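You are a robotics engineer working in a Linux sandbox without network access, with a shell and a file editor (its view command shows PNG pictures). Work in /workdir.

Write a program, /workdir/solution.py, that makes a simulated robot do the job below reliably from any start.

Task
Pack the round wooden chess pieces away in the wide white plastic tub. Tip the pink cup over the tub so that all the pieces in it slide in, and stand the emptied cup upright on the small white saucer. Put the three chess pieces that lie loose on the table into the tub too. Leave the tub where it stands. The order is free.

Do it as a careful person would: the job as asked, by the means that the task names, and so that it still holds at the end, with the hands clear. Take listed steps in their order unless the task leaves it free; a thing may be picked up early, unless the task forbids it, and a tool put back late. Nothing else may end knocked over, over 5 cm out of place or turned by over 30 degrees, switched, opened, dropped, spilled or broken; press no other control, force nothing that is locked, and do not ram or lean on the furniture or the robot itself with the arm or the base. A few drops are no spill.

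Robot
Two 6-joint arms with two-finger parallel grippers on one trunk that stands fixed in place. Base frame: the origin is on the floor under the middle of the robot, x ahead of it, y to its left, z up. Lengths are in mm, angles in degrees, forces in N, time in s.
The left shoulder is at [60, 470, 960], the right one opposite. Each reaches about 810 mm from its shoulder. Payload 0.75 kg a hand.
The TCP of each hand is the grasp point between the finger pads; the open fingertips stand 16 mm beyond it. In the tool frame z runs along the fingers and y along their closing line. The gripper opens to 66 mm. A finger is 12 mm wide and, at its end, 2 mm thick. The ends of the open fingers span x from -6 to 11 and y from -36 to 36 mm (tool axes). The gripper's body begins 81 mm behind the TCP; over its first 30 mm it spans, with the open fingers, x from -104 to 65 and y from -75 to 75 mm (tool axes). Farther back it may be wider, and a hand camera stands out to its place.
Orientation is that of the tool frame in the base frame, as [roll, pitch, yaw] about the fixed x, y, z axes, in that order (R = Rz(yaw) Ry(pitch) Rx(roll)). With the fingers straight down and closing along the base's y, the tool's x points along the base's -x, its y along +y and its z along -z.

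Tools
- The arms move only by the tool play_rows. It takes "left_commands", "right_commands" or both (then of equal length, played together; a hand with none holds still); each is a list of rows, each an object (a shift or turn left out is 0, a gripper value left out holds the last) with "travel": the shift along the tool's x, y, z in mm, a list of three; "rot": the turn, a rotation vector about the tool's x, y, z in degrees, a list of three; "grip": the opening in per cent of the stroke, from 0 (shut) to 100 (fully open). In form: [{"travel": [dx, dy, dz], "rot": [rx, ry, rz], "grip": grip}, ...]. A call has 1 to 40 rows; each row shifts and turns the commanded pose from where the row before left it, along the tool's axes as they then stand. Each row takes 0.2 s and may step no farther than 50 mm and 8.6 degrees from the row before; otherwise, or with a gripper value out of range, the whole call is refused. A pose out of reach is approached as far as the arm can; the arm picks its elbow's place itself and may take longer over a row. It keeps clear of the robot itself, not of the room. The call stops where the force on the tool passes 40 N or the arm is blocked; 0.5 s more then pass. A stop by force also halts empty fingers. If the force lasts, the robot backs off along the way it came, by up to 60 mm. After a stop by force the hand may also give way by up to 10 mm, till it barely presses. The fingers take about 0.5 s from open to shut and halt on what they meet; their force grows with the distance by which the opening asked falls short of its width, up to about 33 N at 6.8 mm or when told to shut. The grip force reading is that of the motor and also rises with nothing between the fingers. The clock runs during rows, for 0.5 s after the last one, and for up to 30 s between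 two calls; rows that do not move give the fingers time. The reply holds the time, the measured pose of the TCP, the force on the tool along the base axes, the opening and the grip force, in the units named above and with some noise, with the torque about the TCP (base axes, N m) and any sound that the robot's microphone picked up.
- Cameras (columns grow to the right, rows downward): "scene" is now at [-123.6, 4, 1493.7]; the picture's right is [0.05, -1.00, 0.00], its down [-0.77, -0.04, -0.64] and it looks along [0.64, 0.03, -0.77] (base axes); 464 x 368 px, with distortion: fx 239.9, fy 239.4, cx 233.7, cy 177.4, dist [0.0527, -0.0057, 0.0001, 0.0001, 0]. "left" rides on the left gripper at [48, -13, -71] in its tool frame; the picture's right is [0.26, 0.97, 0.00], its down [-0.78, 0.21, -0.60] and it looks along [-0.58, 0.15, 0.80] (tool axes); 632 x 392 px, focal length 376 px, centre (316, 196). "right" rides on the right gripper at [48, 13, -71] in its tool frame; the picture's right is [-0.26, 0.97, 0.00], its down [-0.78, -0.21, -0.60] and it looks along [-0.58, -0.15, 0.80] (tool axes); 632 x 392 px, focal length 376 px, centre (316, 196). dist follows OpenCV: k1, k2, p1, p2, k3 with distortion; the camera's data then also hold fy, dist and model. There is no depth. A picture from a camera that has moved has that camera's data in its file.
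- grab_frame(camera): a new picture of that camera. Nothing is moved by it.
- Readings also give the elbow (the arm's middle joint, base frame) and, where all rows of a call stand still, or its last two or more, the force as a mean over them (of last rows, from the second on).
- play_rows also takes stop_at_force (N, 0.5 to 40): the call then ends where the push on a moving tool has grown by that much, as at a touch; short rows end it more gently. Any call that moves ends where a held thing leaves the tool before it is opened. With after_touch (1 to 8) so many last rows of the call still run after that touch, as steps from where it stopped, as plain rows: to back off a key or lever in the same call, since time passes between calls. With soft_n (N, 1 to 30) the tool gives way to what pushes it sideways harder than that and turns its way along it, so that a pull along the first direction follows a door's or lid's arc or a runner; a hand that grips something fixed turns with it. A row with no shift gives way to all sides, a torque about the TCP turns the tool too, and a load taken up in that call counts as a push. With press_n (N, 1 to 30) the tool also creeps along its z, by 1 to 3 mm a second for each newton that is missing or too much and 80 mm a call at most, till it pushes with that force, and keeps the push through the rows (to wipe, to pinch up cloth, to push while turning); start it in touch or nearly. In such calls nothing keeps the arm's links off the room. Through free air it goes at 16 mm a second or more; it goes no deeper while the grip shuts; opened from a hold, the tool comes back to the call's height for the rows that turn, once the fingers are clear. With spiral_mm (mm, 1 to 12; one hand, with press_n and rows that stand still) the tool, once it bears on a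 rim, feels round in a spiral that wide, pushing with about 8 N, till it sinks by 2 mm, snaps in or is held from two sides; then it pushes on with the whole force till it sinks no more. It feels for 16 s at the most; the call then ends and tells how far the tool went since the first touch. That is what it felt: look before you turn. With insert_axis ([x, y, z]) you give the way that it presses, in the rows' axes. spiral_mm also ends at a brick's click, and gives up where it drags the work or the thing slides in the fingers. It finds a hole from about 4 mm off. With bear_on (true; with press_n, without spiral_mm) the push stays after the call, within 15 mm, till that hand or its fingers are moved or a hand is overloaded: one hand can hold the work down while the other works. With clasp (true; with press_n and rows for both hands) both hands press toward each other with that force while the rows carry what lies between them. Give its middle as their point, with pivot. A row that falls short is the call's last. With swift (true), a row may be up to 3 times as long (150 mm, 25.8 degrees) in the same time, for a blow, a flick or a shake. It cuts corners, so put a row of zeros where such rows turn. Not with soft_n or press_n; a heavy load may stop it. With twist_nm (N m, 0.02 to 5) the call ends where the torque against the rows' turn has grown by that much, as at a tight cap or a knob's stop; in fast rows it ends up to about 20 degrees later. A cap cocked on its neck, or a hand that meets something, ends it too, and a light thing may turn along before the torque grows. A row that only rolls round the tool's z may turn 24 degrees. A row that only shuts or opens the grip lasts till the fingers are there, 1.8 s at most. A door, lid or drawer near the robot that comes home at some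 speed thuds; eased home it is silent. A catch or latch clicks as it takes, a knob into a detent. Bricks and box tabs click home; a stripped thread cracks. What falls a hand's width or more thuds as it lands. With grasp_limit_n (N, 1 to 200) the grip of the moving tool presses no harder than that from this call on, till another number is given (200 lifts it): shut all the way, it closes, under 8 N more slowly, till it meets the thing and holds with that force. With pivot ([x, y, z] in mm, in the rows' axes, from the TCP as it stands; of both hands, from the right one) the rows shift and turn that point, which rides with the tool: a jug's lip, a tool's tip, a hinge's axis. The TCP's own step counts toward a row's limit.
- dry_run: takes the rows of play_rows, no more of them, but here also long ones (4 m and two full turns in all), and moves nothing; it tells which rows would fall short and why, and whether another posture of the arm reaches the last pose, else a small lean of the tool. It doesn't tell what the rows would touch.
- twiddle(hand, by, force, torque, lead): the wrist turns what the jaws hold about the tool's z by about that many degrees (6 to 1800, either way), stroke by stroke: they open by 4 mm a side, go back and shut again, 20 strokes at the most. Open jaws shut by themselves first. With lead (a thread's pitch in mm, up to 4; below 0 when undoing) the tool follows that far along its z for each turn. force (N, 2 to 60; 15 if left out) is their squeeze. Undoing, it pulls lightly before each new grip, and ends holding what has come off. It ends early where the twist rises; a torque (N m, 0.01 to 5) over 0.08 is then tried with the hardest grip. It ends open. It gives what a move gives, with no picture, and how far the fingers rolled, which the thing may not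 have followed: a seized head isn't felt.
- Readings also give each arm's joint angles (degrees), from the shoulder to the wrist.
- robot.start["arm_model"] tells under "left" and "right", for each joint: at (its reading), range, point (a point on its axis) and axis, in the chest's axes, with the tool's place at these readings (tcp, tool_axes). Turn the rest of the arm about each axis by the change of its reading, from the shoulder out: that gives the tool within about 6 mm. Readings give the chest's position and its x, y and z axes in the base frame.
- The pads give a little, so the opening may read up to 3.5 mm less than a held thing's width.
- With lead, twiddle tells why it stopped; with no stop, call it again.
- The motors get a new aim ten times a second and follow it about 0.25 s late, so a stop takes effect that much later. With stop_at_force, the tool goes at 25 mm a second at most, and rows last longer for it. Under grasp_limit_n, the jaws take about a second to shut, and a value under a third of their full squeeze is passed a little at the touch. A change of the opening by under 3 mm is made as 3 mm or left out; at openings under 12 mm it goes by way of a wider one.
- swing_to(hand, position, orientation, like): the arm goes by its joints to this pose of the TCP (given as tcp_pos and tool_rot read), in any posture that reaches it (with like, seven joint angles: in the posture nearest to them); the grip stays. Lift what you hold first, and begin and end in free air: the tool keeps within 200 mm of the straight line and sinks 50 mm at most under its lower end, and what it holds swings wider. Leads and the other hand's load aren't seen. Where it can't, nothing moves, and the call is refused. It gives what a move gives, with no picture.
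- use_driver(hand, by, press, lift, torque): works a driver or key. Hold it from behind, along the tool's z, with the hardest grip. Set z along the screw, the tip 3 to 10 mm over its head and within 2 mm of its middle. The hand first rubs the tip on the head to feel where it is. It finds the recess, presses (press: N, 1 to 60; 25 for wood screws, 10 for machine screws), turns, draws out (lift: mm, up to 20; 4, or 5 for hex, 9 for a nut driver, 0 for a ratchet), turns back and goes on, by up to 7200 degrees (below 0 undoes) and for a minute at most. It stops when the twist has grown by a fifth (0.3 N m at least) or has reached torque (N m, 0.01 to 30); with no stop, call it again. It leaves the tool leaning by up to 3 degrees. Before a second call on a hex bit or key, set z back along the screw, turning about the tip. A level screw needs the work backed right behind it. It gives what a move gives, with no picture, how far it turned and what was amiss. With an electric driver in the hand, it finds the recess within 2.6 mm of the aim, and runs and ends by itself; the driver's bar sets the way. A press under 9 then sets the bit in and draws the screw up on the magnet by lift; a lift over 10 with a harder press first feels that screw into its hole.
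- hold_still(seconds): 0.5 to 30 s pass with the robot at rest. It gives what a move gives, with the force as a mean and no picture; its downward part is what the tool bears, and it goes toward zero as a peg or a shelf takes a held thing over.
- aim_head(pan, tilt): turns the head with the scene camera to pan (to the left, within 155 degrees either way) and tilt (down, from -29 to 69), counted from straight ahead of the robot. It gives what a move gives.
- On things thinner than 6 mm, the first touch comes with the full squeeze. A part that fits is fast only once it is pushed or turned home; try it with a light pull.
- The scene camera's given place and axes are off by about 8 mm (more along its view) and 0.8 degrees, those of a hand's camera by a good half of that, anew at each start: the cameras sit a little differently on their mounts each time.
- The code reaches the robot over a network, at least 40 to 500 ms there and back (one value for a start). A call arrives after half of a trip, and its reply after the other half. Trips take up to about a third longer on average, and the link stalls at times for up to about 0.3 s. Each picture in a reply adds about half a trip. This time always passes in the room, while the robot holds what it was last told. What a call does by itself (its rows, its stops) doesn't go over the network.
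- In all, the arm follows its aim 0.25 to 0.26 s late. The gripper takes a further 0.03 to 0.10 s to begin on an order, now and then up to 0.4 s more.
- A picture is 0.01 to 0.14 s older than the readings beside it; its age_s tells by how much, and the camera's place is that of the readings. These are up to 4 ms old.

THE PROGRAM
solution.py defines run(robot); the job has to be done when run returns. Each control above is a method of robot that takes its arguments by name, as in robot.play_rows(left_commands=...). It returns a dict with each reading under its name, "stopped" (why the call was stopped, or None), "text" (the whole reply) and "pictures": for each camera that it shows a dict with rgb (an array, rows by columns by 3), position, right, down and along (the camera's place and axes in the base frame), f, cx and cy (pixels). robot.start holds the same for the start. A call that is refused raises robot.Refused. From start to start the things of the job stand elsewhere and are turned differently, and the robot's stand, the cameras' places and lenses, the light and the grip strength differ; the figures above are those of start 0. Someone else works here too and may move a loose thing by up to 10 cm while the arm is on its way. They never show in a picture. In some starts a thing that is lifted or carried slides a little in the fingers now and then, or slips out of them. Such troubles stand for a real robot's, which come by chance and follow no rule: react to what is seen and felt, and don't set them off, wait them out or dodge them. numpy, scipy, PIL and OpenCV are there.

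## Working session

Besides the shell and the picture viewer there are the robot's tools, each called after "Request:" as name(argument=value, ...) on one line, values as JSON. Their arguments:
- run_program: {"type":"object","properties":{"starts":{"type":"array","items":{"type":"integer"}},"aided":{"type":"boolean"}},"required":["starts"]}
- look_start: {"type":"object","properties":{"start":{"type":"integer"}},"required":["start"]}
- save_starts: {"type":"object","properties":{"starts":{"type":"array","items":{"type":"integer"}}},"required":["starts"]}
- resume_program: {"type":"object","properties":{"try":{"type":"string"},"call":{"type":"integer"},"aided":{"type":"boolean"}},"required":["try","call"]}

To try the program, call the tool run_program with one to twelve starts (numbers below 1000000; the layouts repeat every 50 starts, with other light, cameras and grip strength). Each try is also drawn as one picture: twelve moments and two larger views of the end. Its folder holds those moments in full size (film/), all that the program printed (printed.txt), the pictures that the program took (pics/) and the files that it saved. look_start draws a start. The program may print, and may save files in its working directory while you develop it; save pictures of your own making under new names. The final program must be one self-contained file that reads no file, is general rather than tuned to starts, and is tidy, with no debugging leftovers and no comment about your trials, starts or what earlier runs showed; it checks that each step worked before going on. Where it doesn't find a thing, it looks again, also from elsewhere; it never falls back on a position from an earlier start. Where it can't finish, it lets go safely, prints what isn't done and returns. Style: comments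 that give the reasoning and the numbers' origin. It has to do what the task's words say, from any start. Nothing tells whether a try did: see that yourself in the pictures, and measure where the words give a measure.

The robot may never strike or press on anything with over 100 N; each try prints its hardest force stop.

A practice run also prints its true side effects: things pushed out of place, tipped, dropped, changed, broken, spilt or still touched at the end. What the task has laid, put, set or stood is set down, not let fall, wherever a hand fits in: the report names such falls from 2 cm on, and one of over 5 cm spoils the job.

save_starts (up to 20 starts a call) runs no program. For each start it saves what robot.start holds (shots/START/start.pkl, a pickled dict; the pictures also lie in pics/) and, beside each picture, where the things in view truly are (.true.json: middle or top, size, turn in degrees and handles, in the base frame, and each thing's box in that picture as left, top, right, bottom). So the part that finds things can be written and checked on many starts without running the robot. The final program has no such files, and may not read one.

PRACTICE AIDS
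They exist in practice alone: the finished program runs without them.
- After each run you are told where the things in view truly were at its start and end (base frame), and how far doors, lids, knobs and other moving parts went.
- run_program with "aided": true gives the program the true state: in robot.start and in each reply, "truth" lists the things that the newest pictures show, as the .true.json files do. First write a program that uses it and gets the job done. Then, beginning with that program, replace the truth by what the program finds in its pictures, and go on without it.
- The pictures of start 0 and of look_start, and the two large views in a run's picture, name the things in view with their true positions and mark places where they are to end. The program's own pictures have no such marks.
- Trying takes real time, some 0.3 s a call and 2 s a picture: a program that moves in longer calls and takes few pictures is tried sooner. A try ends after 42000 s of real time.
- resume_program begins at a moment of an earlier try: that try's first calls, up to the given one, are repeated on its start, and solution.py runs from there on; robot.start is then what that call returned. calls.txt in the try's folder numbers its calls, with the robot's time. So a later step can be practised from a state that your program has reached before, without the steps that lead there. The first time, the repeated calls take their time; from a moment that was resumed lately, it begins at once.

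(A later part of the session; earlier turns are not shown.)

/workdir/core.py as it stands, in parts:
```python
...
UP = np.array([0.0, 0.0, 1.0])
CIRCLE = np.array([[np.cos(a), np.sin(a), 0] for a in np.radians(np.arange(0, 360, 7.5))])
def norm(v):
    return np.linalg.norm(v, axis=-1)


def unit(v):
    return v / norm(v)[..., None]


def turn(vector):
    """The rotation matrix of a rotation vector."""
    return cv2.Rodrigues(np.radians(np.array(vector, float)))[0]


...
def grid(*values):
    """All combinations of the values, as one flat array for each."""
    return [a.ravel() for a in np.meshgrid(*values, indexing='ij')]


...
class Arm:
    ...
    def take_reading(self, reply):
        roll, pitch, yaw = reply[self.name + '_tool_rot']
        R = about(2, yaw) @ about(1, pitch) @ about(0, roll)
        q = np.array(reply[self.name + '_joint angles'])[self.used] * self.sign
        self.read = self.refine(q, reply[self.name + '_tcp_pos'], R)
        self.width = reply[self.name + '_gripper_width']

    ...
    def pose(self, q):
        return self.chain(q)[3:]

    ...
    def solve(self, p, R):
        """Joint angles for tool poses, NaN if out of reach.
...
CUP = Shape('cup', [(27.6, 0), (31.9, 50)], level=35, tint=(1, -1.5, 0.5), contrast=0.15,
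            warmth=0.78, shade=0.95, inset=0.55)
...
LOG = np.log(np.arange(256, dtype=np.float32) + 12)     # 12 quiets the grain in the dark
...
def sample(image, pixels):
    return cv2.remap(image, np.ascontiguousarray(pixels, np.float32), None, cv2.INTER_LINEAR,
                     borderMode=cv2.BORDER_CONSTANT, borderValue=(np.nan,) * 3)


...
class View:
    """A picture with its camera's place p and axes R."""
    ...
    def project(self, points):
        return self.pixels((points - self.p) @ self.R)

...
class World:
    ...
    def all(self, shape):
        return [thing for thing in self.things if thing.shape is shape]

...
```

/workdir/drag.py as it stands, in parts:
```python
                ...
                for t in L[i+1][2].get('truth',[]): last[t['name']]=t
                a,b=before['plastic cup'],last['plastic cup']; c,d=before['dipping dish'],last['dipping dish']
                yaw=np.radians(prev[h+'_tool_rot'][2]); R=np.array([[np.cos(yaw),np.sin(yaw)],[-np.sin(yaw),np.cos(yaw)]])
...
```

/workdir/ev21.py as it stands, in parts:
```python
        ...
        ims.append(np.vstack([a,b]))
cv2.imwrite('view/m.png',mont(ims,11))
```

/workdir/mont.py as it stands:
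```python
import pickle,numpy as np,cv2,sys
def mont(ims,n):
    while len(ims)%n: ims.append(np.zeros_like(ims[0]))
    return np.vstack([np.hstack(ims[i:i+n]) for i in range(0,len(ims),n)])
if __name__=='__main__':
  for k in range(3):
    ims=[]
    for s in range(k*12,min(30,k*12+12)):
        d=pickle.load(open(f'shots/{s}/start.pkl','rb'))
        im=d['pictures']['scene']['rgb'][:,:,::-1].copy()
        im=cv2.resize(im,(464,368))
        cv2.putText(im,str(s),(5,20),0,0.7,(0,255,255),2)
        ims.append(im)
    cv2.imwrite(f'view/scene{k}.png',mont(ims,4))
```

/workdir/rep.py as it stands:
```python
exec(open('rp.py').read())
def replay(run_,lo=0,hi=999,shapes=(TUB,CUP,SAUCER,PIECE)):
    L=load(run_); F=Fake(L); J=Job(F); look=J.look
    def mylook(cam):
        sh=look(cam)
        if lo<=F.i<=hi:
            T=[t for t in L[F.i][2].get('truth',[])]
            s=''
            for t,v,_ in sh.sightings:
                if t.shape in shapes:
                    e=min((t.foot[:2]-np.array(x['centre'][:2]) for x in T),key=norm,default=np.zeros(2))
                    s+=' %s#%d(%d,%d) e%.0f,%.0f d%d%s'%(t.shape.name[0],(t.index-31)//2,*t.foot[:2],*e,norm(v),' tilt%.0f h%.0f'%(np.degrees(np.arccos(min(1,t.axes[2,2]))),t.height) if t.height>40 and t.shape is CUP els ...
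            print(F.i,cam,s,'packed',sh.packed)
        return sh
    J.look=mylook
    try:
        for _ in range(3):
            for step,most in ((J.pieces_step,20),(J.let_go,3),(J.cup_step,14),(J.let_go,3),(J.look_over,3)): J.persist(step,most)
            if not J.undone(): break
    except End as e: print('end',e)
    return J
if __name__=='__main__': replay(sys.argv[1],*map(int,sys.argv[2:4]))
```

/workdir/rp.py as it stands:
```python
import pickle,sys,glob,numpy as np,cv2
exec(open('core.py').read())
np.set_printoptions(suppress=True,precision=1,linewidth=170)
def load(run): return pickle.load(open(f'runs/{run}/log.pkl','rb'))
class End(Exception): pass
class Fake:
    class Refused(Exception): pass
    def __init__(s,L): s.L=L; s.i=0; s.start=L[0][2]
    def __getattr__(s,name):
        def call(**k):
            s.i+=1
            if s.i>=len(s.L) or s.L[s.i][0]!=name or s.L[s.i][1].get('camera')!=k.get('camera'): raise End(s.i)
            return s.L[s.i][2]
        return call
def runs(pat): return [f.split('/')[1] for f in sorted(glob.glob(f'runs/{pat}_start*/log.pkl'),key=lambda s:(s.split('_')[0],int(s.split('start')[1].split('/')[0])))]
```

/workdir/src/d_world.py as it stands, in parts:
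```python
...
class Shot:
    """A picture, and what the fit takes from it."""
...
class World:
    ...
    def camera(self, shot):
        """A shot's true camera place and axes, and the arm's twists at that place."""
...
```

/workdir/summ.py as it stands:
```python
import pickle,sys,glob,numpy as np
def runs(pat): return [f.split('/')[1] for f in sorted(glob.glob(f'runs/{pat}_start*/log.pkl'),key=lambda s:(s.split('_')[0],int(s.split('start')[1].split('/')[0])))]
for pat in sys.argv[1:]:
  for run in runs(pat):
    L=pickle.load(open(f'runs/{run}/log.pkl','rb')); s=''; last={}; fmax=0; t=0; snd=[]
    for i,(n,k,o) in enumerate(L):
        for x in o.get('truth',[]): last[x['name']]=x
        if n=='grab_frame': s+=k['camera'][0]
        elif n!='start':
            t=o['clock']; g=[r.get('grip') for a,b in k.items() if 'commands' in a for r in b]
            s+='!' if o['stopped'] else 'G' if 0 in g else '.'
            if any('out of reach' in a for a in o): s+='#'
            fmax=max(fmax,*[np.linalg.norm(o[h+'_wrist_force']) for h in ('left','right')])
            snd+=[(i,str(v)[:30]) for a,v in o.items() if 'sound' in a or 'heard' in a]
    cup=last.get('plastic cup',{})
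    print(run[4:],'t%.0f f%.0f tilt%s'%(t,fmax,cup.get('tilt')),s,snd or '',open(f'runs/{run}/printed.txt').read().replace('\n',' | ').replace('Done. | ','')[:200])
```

View /workdir/runs/020_start155/film.png

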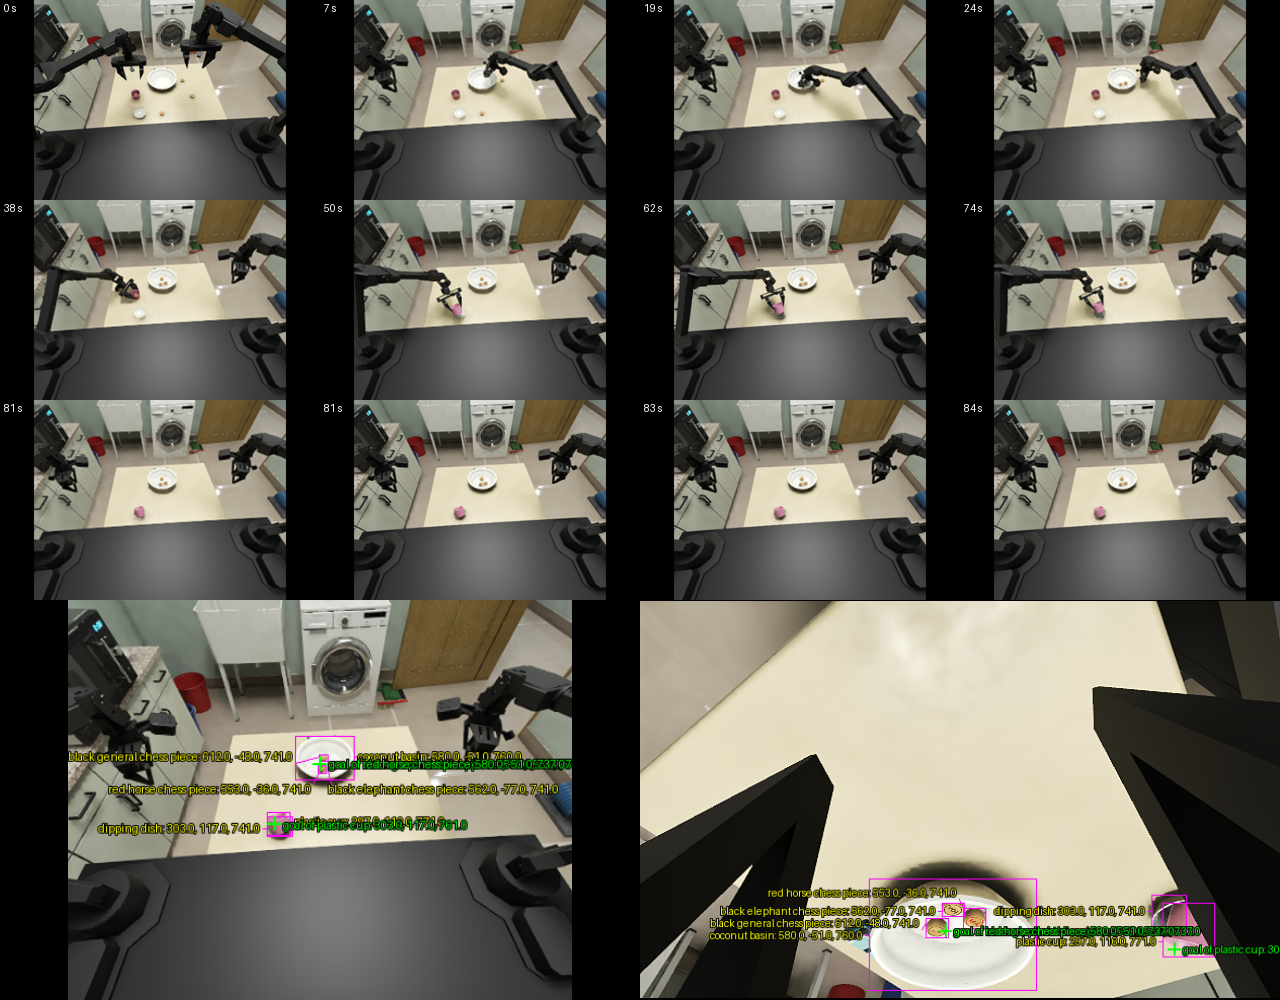

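```bash
cd /workdir && cat > raw.py <<'E'
# raw.py ncols RUN:i ... -> view/m.png, plain pictures labelled with the cup's true tilt
import sys,pickle,cv2,numpy as np
from mont import mont
ims=[]
for a in sys.argv[2:]:
    r,i=a.split(':'); i=int(i); L=pickle.load(open(f'runs/{r}/log.pkl','rb'))
    T={t['name']:t for j in range(i+1) for t in L[j][2].get('truth',[])}
    im=list(L[i][2]['pictures'].values())[0]['rgb'][:,:,::-1]; im=cv2.resize(im,(474,294))
    cv2.putText(im,a[4:]+' tilt %s'%T['plastic cup']['tilt'],(5,285),0,0.6,(0,255,255),2); ims.append(im)
cv2.imwrite('view/m.png',mont(ims,int(sys.argv[1])))
E
python3 - <<'E'
import pickle
for s in (150,151,153,158,162,176,212):
    L=pickle.load(open(f'/workdir/runs/020_start{s}/log.pkl','rb')); prev=None
    for i,(n,k,o) in enumerate(L):
        if n!='play_rows': continue
        for h in ('left','right'):
            if prev and 50<prev[h+'_gripper_width']<62 and o[h+'_gripper_width']>65: print(s,i+1,end='; ')
        prev=o
E
```

```text
150 35; 151 43; 151 57; 153 41; 158 42; 162 43; 176 34; 212 36; 
```

```bash
cd /workdir && python3 raw.py 3 020_start155:28 020_start155:31 020_start155:47 014_start28:31 020_start150:35 020_start151:43 020_start153:41 020_start158:42 020_start162:43 020_start176:34 020_start212:36 020_start158:44; python3 rep.py 020_start176 33 35 | cut -c1-200;  python3 rep.py 020_start212 35 60 | cut -c1-200
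```

```text
34 right  c#6(312,23) e-2,-2 d179 tilt1 h47 packed 0
36 right  packed 0
37 scene  t#0(370,-103) e1,-3 d855 c#6(696,-287) e1,1 d1080 tilt0 h47 packed 0
38 right  packed 0
39 scene  t#0(370,-103) e1,-3 d855 c#7(696,-287) e1,2 d1079 tilt0 h47 packed 0
40 right  packed 0
41 scene  t#0(370,-102) e1,-3 d855 c#8(696,-286) e0,2 d1082 tilt0 h47 packed 0
42 right  packed 0
43 scene  t#0(370,-102) e1,-3 d855 c#9(695,-286) e-0,2 d1081 tilt0 h47 packed 0
44 right  packed 0
45 scene  t#0(370,-102) e1,-3 d855 c#10(695,-286) e-1,2 d1079 tilt0 h47 packed 0
46 right  packed 0
47 scene  t#0(370,-102) e1,-3 d855 c#11(694,-286) e-1,3 d1081 tilt0 h47 packed 0
48 right  c#11(698,-293) e1,-4 d167 tilt3 h47 packed 0
49 right  c#11(698,-293) e0,-4 d167 tilt3 h47 s#12(697,-286) e2,2 d203 packed 0
51 scene  t#0(370,-102) e1,-3 d855 c#11(698,-292) e0,-3 d1075 tilt3 h47 packed 0
52 right  t#0(370,-102) e1,-3 d450 packed 1Traceback (most recent call last):
  File "/workdir/raw.py", line 8, in <module>
    im=list(L[i][2]['pictures'].values())[0]['rgb'][:,:,::-1]; im=cv2.resize(im,(474,294))
       ~~~~~~~~~~~~~~~~~~~~~~~~~~~~~~~~~~^^^
IndexError: list index out of range
```

View /workdir/view/m.png

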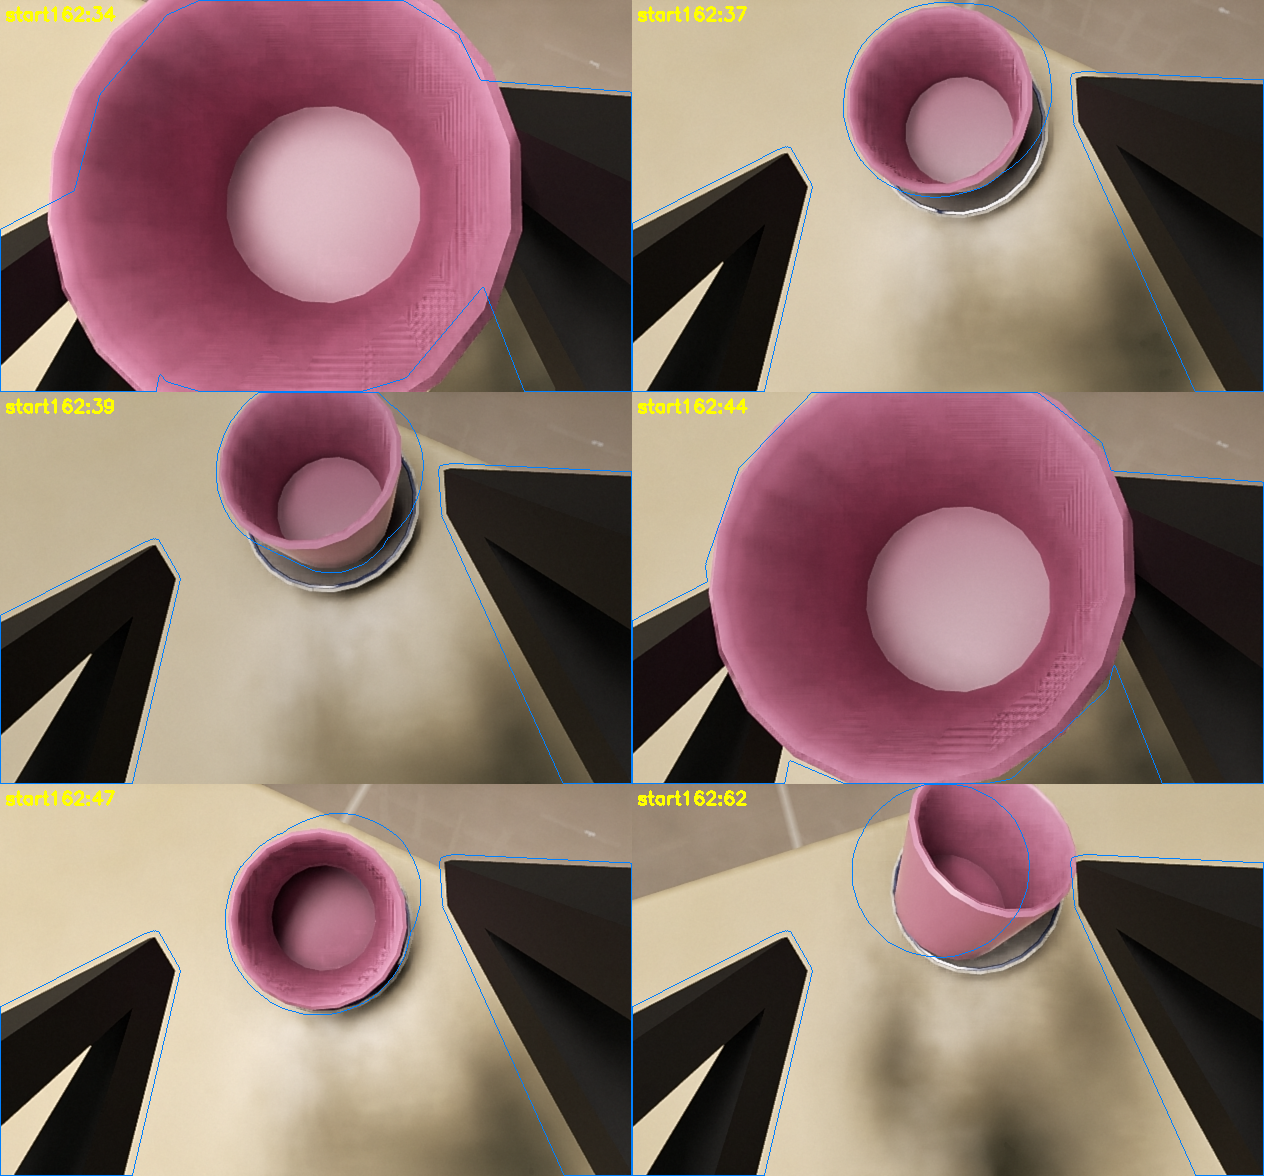

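```bash
cd /workdir && python3 summ.py 014 | grep start28 | cut -c1-120; python3 - <<'E'
import pickle
L=pickle.load(open('/workdir/runs/014_start28/log.pkl','rb'))
print([(i,k['camera'],[t['tilt'] for t in o.get('truth',[]) if 'cup' in t['name']]) for i,(n,k,o) in enumerate(L) if n=='grab_frame' and i>20])
E
sed -i "s/^    T={t\['name'\]/    while not L[i][2].get('pictures'): i+=1\n    T={t['name']/" raw.py && python3 raw.py 3 020_start155:28 020_start155:31 020_start155:47 014_start28:31 020_start150:35 020_start151:43 020_start153:41 020_start158:42 020_start162:43 020_start176:34 020_start212:36 020_start158:44
```

```text
start28 t65 f28 tilt20 .rrG.rl..lG.l..s.l.rG.rl..l.lG.l.rsl..l.sl  
[(23, 'right', [0]), (24, 'left', [0]), (27, 'left', [0]), (29, 'left', [0]), (32, 'left', [17]), (34, 'right', [19]), (35, 'scene', [19]), (36, 'left', [19]), (39, 'left', [20]), (41, 'scene', [20]), (42, 'left', [20])]
```

View /workdir/view/m.png

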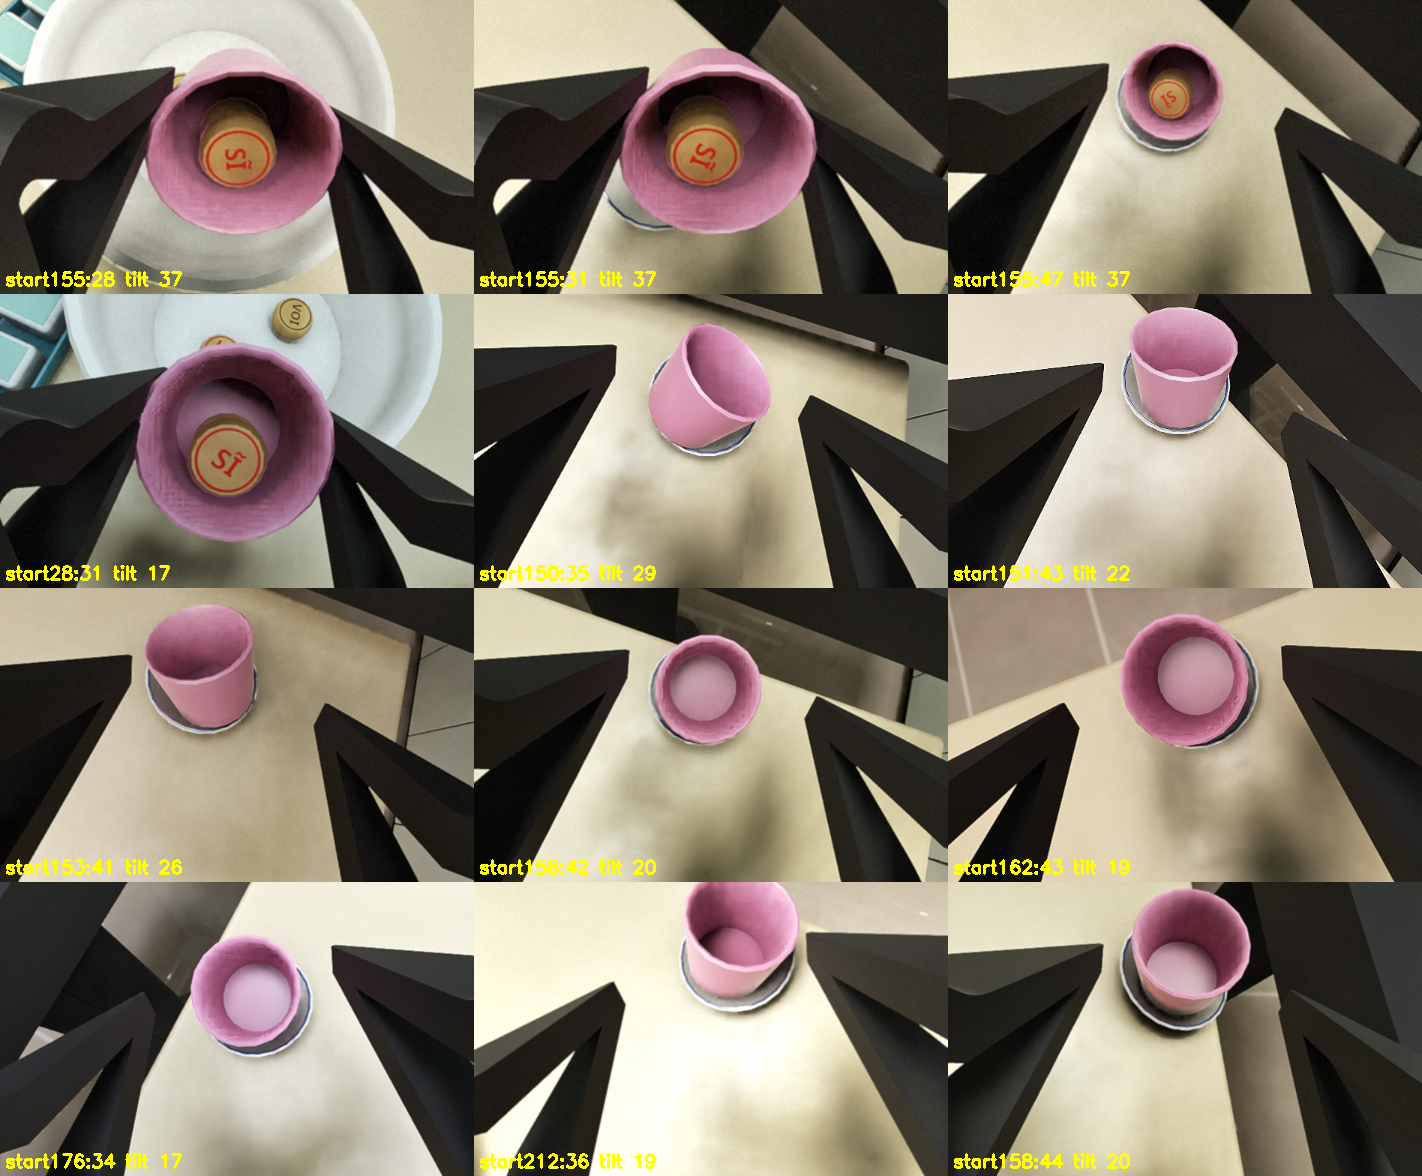

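```bash
cd /workdir && cat > mkcups.py <<'E'
exec(open('rep.py').read().split("if __name__")[0])
import io,contextlib
from multiprocessing import Pool
def one(run_):
    with contextlib.redirect_stdout(io.StringIO()): J=replay(run_,1,0)
    L=load(run_); W=J.world; out=[]
    if len(W.shots)<8: return []
    for i,(n,k,o) in enumerate(L):
        if n=='play_rows':
            for a in J.arms: a.take_reading(o)
        if n=='grab_frame' and k['camera']!='scene':
            T=[t for t in o.get('truth',[]) if t['name']=='plastic cup']
            if not T: continue
            arm=W.arms[k['camera']]; pic=o['pictures'][k['camera']]
            sh=Shot(k['camera'],pic,arm); p,R,_=W.camera(sh); c=np.array(T[0]['centre'])
            v=(c-p)@R
            if norm(v)<260 and abs(v[0]/v[2])<0.6 and -0.5<v[1]/v[2]<0.5 and v[2]>0:
                tp,tR=arm.pose(sh.read+arm.offset)
                out.append(dict(run=run_,i=i,pic=pic,pose=(p,R),centre=c,tilt=T[0]['tilt'],held=arm.width<63 and norm(c-tp)<45,tool=(tp,tR),width=arm.width))
    return out
if __name__=='__main__':
    with Pool(2) as P: res=sum(P.map(one,sum([runs(p) for p in sys.argv[1:]],[])),[])
    # thin out the long loops
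    keep=[]; cnt={}
    for r in res:
        cnt[r['run']]=cnt.get(r['run'],0)+1
        if cnt[r['run']]<=14: keep.append(r)
    pickle.dump(keep,open('cupset.pkl','wb'))
    print(len(keep),'held',sum(r['held'] for r in keep),'tilted',sum(r['tilt']>8 for r in keep),'dist',sum('dist' in r['pic'] for r in keep))
E
time python3 mkcups.py 013 014 015 016 017 018 019 020
```

```text
402 held 157 tilted 70 dist 0
real	1m37.336s
user	2m52.276s
sys	0m5.393s
```

```bash
cd /workdir && cat > cp1.py <<'E'
import pickle,sys,time
exec(open('core.py').read())
np.set_printoptions(suppress=True,precision=1,linewidth=170)
P=dict(thr=0.2,sig=0.4,wf=1.0,g0=0.08,base=0.3,delta=1.0,prior=25,op=7,red=60,ws=0.25)
for a in sys.argv[1:]:
    if '=' in a: k,v=a.split('='); P[k]=float(v)
LE=np.array([turn([a,b,0]) for a,b in zip(*grid(*[range(-48,49,2)]*2)) if np.hypot(a,b)<49])
def cup_pose(self,place,axes,dbg=None):
    smooth=cv2.GaussianBlur(self.log,(5,5),1)
    pink=np.uint8((smooth@CUP.tint>P['thr'])&(smooth[...,0]>LOG[int(P['red'])]))
    pink=cv2.morphologyEx(pink,cv2.MORPH_OPEN,np.ones((int(P['op']),)*2))
    blobs=cv2.findContours(pink,cv2.RETR_EXTERNAL,cv2.CHAIN_APPROX_SIMPLE)[0]
    if not blobs: return None
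    outline=max(blobs,key=cv2.contourArea)[:,0]
    ways=CIRCLE[:,:2]
    edge=outline[(outline@ways.T).argmax(0)]
    whole=((edge>2)&(edge<np.array(pink.shape[::-1])-3)).all(1)
    if whole.sum()<16: return None
    ways,edge=ways[whole],edge[whole]
    normals=unit(np.c_[ways,-((edge-self.centre)/self.f*ways).sum(1)])@self.R.T
    leans=axes@LE
    along=leans[:,:,2]@normals.T
    across=np.sqrt(1-along**2)
    support=np.maximum(27.6*across-35*along,31.9*across+15*along)
    w=np.ones_like(support)
    for _ in range(4):
        H=np.einsum('hi,ij,ik->hjk',w,normals,normals,optimize=True)
        c=np.linalg.solve(H,-((w*support)@normals)[...,None])[...,0]
        miss=c@normals.T+support
        w=1/(1+(miss/P['sig'])**2)
    cost=-np.log(w).sum(1)*P['ws']+(np.degrees(np.arccos(LE[:,2,2]))/P['prior'])**2
    best=np.argsort(cost)[:700]
    c,leans,cost,w=c[best],leans[best],cost[best],w[best]
    rings=np.array([(24.6+k*P['delta'])*CIRCLE-31*UP for k in (-3,-1,1,3)]).reshape(-1,3)
    pts=rings@np.swapaxes(leans,1,2)+c[:,None]
    g=sample(np.ascontiguousarray(smooth[...,1]),self.project(pts+self.p)).reshape(len(c),4,-1)
    step=np.abs(1.5*(g[:,2]-g[:,1])-0.5*(g[:,3]-g[:,0]))
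    eye=-np.einsum('hi,hij->hj',c,leans)
    fl=24.6*CIRCLE-31*UP
    through=fl+(eye[:,None]-fl)*(46/(eye[:,2]+31))[:,None,None]
    vis=(norm(through[...,:2])<26)&np.isfinite(step)
    ev=np.where(vis,np.minimum(step/P['g0'],1)-P['base'],0).sum(1)
    i=(cost-P['wf']*ev).argmin()
    if dbg is not None: dbg.update(edge=edge,good=w[i].mean(),ev=ev[i],vis=vis[i].sum(),n=whole.sum())
    return c[i]+self.p,leans[i]
if __name__=='__main__':
    D=pickle.load(open('cupset.pkl','rb')); out=[]; t0=time.time()
    for d in D:
        v=View(d['pic'],d['pose']); dbg={}
        r=cup_pose(v,d['centre'],np.eye(3),dbg)
        if r is None: out.append((99,d,None,0,np.zeros(3),dbg)); continue
        t=np.degrees(np.arccos(min(1,r[1][2,2]))); e=r[0]-10*r[1][:,2]-d['centre']
        out.append((abs(t-d['tilt']),d,r,t,e,dbg))
    print('ms each',(time.time()-t0)/len(D)*1000)
    for held in (0,1):
      for tilted in (0,1):
        A=[o for o in out if o[1]['held']==held and (o[1]['tilt']>8)==tilted]; e=np.array([o[0] for o in A]); pe=np.array([o[4] for o in A if o[2]])
        print('held',held,'tilted',tilted,len(A),'none',(e==99).sum(),'err pct',np.percentile(e[e<99],[50,90,97,100]),'>6:',((e>6)&(e<99)).sum(),'pos',np.median(pe,0),pe.std(0))
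    out.sort(key=lambda o:-o[0])
    if 'show' in sys.argv:
        from mont import mont
        ims=[]
        for err,d,r,t,e,dbg in out[:12]:
            im=d['pic']['rgb'][:,:,::-1].copy(); v=View(d['pic'],d['pose'])
            print(d['run'],d['i'],'true',d['tilt'],'est %.0f'%t,e,{k:np.round(x,2) for k,x in dbg.items() if k!='edge'})
            if r:
                for rad,z in ((31.9,15),(27.6,-35),(24.6,-31)): cv2.polylines(im,[np.int32(v.project((rad*CIRCLE+z*UP)@r[1].T+r[0]))],True,(0,255,0) if z==-31 else (255,255,0),1)
                for p in dbg['edge']: cv2.circle(im,tuple(map(int,p)),3,(0,0,255),-1)
            im=cv2.resize(im,(474,294)); cv2.putText(im,'%s:%d %d/%d'%(d['run'][4:],d['i'],d['tilt'],t),(5,285),0,0.6,(0,255,255),2); ims.append(im)
        cv2.imwrite('view/m.png',mont(ims,3))
E
python3 cp1.py show
```

```text
ms each 16.60279966705474
held 0 tilted 0 184 none 0 err pct [ 2.   7.7 14.5 28.3] >6: 24 pos [-1.2 -0.  -2.4] [ 6.4  4.4 16.9]
held 0 tilted 1 61 none 0 err pct [ 1.  52.6 70.7 85.2] >6: 14 pos [ 1.   1.1 -1.6] [10.2  5.9 14.1]
held 1 tilted 0 148 none 0 err pct [1.  2.8 4.5 5.6] >6: 0 pos [-0.8  0.1 -0.8] [3.3 2.4 1.3]
held 1 tilted 1 9 none 0 err pct [12.9 17.7 19.4 20.1] >6: 6 pos [-3.9  0.3 -5.3] [2.4 1.3 4. ]
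018_start117 140 true 88 est 3 [ 1.8 -5.8 -0.4] {'good': np.float64(0.35), 'ev': np.float32(1.07), 'vis': np.int64(6), 'n': np.int64(48)}
018_start117 134 true 88 est 14 [ 2.4 -8.8 -2.5] {'good': np.float64(0.41), 'ev': np.float32(0.0), 'vis': np.int64(0), 'n': np.int64(31)}
018_start110 138 true 88 est 18 [ 16.7 -34.9 -29.3] {'good': np.float64(0.49), 'ev': np.float32(0.0), 'vis': np.int64(0), 'n': np.int64(26)}
018_start117 64 true 88 est 31 [ 10.4  -4.  -10.3] {'good': np.float64(0.37), 'ev': np.float32(0.0), 'vis': np.int64(0), 'n': np.int64(35)}
018_start113 50 true 88 est 34 [ 1.7  1.4 -7.5] {'good': np.float64(0.29), 'ev': np.float32(0.0), 'vis': np.int64(0), 'n': np.int64(35)}
018_start117 120 true 88 est 34 [ 32.8  -5.4 -53.2] {'good': np.float64(0.3), 'ev': np.float32(0.0), 'vis': np.int64(0), 'n': np.int64(35)}
018_start113 87 true 88 est 35 [ 4.2  2.6 -8.9] {'good': np.float64(0.33), 'ev': np.float32(0.0), 'vis': np.int64(0), 'n': np.int64(36)}
018_start110 62 true 88 est 42 [-1.3 -7.9  8.6] {'good': np.float64(0.32), 'ev': np.float32(4.32), 'vis': np.int64(38), 'n': np.int64(36)}
018_start110 87 true 88 est 47 [ 38.7   6.6 -55.4] {'good': np.float64(0.35), 'ev': np.float32(0.0), 'vis': np.int64(0), 'n': np.int64(48)}
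018_start110 126 true 88 est 48 [10.4 -2.3 -8.4] {'good': np.float64(0.43), 'ev': np.float32(0.0), 'vis': np.int64(0), 'n': np.int64(48)}
018_start117 81 true 88 est 49 [ 56.8  -7.5 -77.9] {'good': np.float64(0.25), 'ev': np.float32(0.0), 'vis': np.int64(0), 'n': np.int64(34)}
018_start115 62 true 65 est 28 [  0.5 -11.  -18.8] {'good': np.float64(0.6), 'ev': np.float32(0.0), 'vis': np.int64(0), 'n': np.int64(25)}
```

View /workdir/view/m.png

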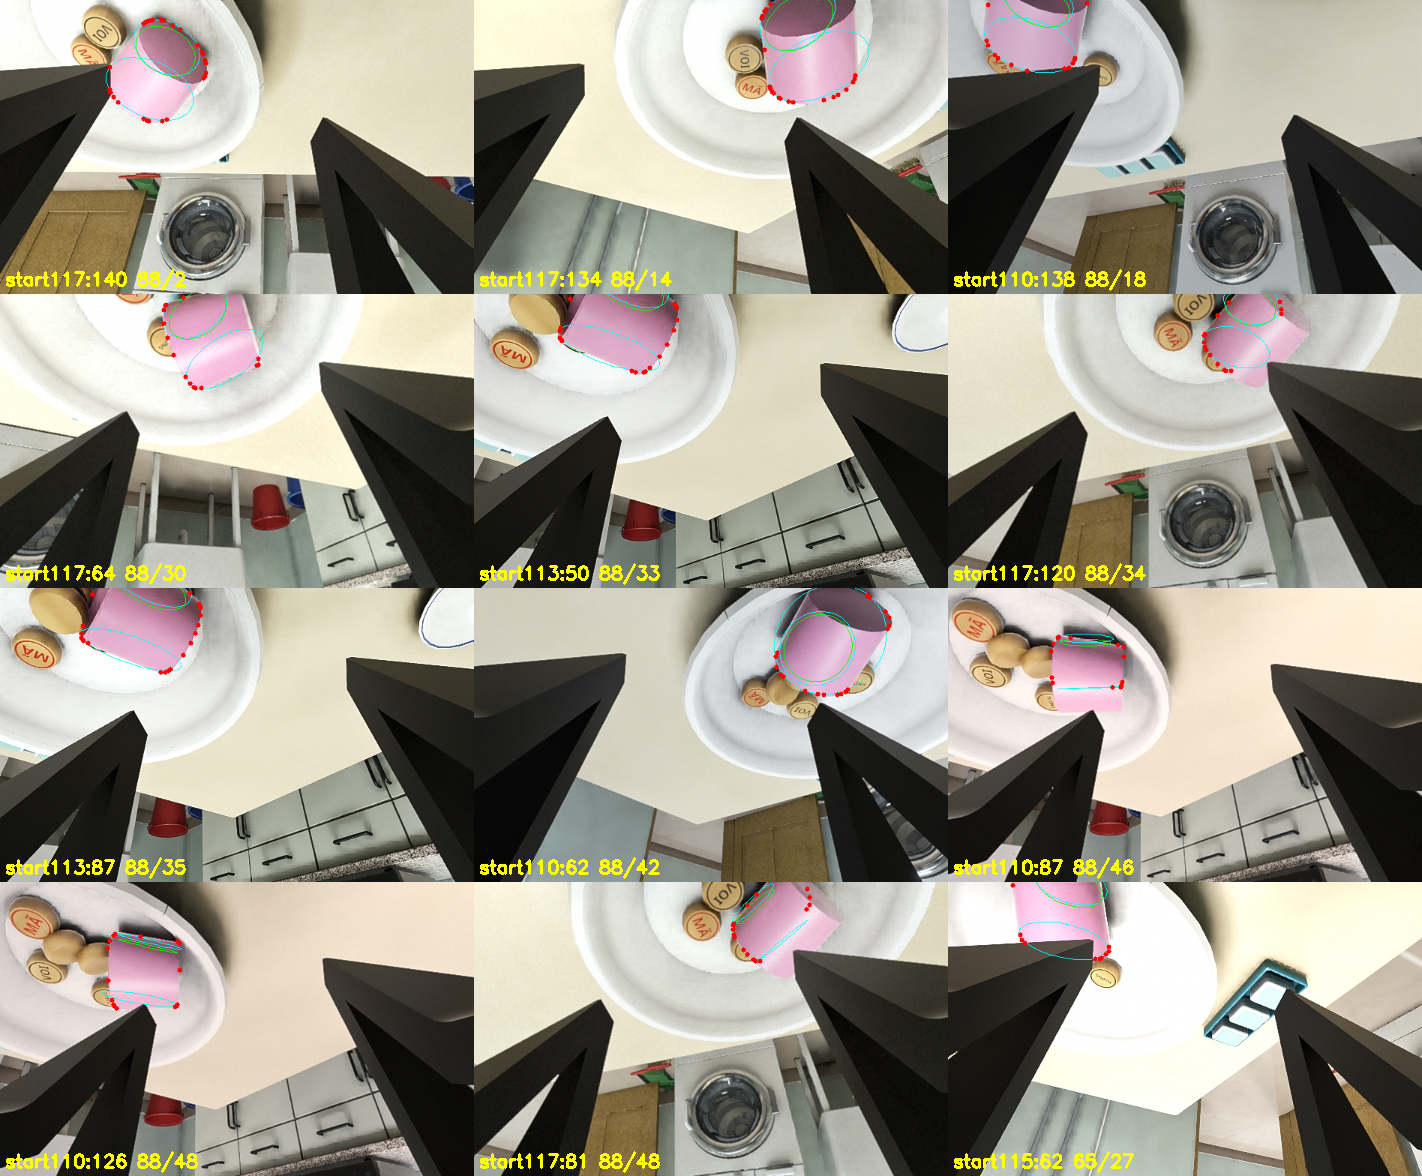

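```bash
cd /workdir && cat cp1.py && cat mkcups.py && wc -l src/*.py
```

```text
import pickle,sys,time
exec(open('core.py').read())
np.set_printoptions(suppress=True,precision=1,linewidth=170)
P=dict(thr=0.2,sig=0.4,wf=1.0,g0=0.08,base=0.3,delta=1.0,prior=25,op=7,red=60,ws=0.25)
for a in sys.argv[1:]:
    if '=' in a: k,v=a.split('='); P[k]=float(v)
LE=np.array([turn([a,b,0]) for a,b in zip(*grid(*[range(-48,49,2)]*2)) if np.hypot(a,b)<49])
def cup_pose(self,place,axes,dbg=None):
    smooth=cv2.GaussianBlur(self.log,(5,5),1)
    pink=np.uint8((smooth@CUP.tint>P['thr'])&(smooth[...,0]>LOG[int(P['red'])]))
    pink=cv2.morphologyEx(pink,cv2.MORPH_OPEN,np.ones((int(P['op']),)*2))
    blobs=cv2.findContours(pink,cv2.RETR_EXTERNAL,cv2.CHAIN_APPROX_SIMPLE)[0]
    if not blobs: return None
    outline=max(blobs,key=cv2.contourArea)[:,0]
    ways=CIRCLE[:,:2]
    edge=outline[(outline@ways.T).argmax(0)]
    whole=((edge>2)&(edge<np.array(pink.shape[::-1])-3)).all(1)
    if whole.sum()<16: return None
    ways,edge=ways[whole],edge[whole]
    normals=unit(np.c_[ways,-((edge-self.centre)/self.f*ways).sum(1)])@self.R.T
    leans=axes@LE
    along=leans[:,:,2]@normals.T
    across=np.sqrt(1-along**2)
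    support=np.maximum(27.6*across-35*along,31.9*across+15*along)
    w=np.ones_like(support)
    for _ in range(4):
        H=np.einsum('hi,ij,ik->hjk',w,normals,normals,optimize=True)
        c=np.linalg.solve(H,-((w*support)@normals)[...,None])[...,0]
        miss=c@normals.T+support
        w=1/(1+(miss/P['sig'])**2)
    cost=-np.log(w).sum(1)*P['ws']+(np.degrees(np.arccos(LE[:,2,2]))/P['prior'])**2
    best=np.argsort(cost)[:700]
    c,leans,cost,w=c[best],leans[best],cost[best],w[best]
    rings=np.array([(24.6+k*P['delta'])*CIRCLE-31*UP for k in (-3,-1,1,3)]).reshape(-1,3)
    pts=rings@np.swapaxes(leans,1,2)+c[:,None]
    g=sample(np.ascontiguousarray(smooth[...,1]),self.project(pts+self.p)).reshape(len(c),4,-1)
    step=np.abs(1.5*(g[:,2]-g[:,1])-0.5*(g[:,3]-g[:,0]))
    eye=-np.einsum('hi,hij->hj',c,leans)
    fl=24.6*CIRCLE-31*UP
    through=fl+(eye[:,None]-fl)*(46/(eye[:,2]+31))[:,None,None]
    vis=(norm(through[...,:2])<26)&np.isfinite(step)
    ev=np.where(vis,np.minimum(step/P['g0'],1)-P['base'],0).sum(1)
    i=(cost-P['wf']*ev).argmin()
    if dbg is not None: dbg.update(edge=edge,good=w[i].mean(),ev=ev[i],vis=vis[i].sum(),n=whole.sum())
    return c[i]+self.p,leans[i]
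if __name__=='__main__':
    D=pickle.load(open('cupset.pkl','rb')); out=[]; t0=time.time()
    for d in D:
        v=View(d['pic'],d['pose']); dbg={}
        r=cup_pose(v,d['centre'],np.eye(3),dbg)
        if r is None: out.append((99,d,None,0,np.zeros(3),dbg)); continue
        t=np.degrees(np.arccos(min(1,r[1][2,2]))); e=r[0]-10*r[1][:,2]-d['centre']
        out.append((abs(t-d['tilt']),d,r,t,e,dbg))
    print('ms each',(time.time()-t0)/len(D)*1000)
    for held in (0,1):
      for tilted in (0,1):
        A=[o for o in out if o[1]['held']==held and (o[1]['tilt']>8)==tilted]; e=np.array([o[0] for o in A]); pe=np.array([o[4] for o in A if o[2]])
        print('held',held,'tilted',tilted,len(A),'none',(e==99).sum(),'err pct',np.percentile(e[e<99],[50,90,97,100]),'>6:',((e>6)&(e<99)).sum(),'pos',np.median(pe,0),pe.std(0))
    out.sort(key=lambda o:-o[0])
    if 'show' in sys.argv:
        from mont import mont
        ims=[]
        for err,d,r,t,e,dbg in out[:12]:
            im=d['pic']['rgb'][:,:,::-1].copy(); v=View(d['pic'],d['pose'])
            print(d['run'],d['i'],'true',d['tilt'],'est %.0f'%t,e,{k:np.round(x,2) for k,x in dbg.items() if k!='edge'})
            if r:
                for rad,z in ((31.9,15),(27.6,-35),(24.6,-31)): cv2.polylines(im,[np.int32(v.project((rad*CIRCLE+z*UP)@r[1].T+r[0]))],True,(0,255,0) if z==-31 else (255,255,0),1)
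                for p in dbg['edge']: cv2.circle(im,tuple(map(int,p)),3,(0,0,255),-1)
            im=cv2.resize(im,(474,294)); cv2.putText(im,'%s:%d %d/%d'%(d['run'][4:],d['i'],d['tilt'],t),(5,285),0,0.6,(0,255,255),2); ims.append(im)
        cv2.imwrite('view/m.png',mont(ims,3))
exec(open('rep.py').read().split("if __name__")[0])
import io,contextlib
from multiprocessing import Pool
def one(run_):
    with contextlib.redirect_stdout(io.StringIO()): J=replay(run_,1,0)
    L=load(run_); W=J.world; out=[]
    if len(W.shots)<8: return []
    for i,(n,k,o) in enumerate(L):
        if n=='play_rows':
            for a in J.arms: a.take_reading(o)
        if n=='grab_frame' and k['camera']!='scene':
            T=[t for t in o.get('truth',[]) if t['name']=='plastic cup']
            if not T: continue
            arm=W.arms[k['camera']]; pic=o['pictures'][k['camera']]
            sh=Shot(k['camera'],pic,arm); p,R,_=W.camera(sh); c=np.array(T[0]['centre'])
            v=(c-p)@R
            if norm(v)<260 and abs(v[0]/v[2])<0.6 and -0.5<v[1]/v[2]<0.5 and v[2]>0:
                tp,tR=arm.pose(sh.read+arm.offset)
                out.append(dict(run=run_,i=i,pic=pic,pose=(p,R),centre=c,tilt=T[0]['tilt'],held=arm.width<63 and norm(c-tp)<45,tool=(tp,tR),width=arm.width))
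    return out
if __name__=='__main__':
    with Pool(2) as P: res=sum(P.map(one,sum([runs(p) for p in sys.argv[1:]],[])),[])
    # thin out the long loops
    keep=[]; cnt={}
    for r in res:
        cnt[r['run']]=cnt.get(r['run'],0)+1
        if cnt[r['run']]<=14: keep.append(r)
    pickle.dump(keep,open('cupset.pkl','wb'))
    print(len(keep),'held',sum(r['held'] for r in keep),'tilted',sum(r['tilt']>8 for r in keep),'dist',sum('dist' in r['pic'] for r in keep))
   87 src/a_geometry.py
  202 src/b_arm.py
  266 src/c_view.py
  357 src/d_world.py
  231 src/e_plan.py
  475 src/f_job.py
 1618 total
```

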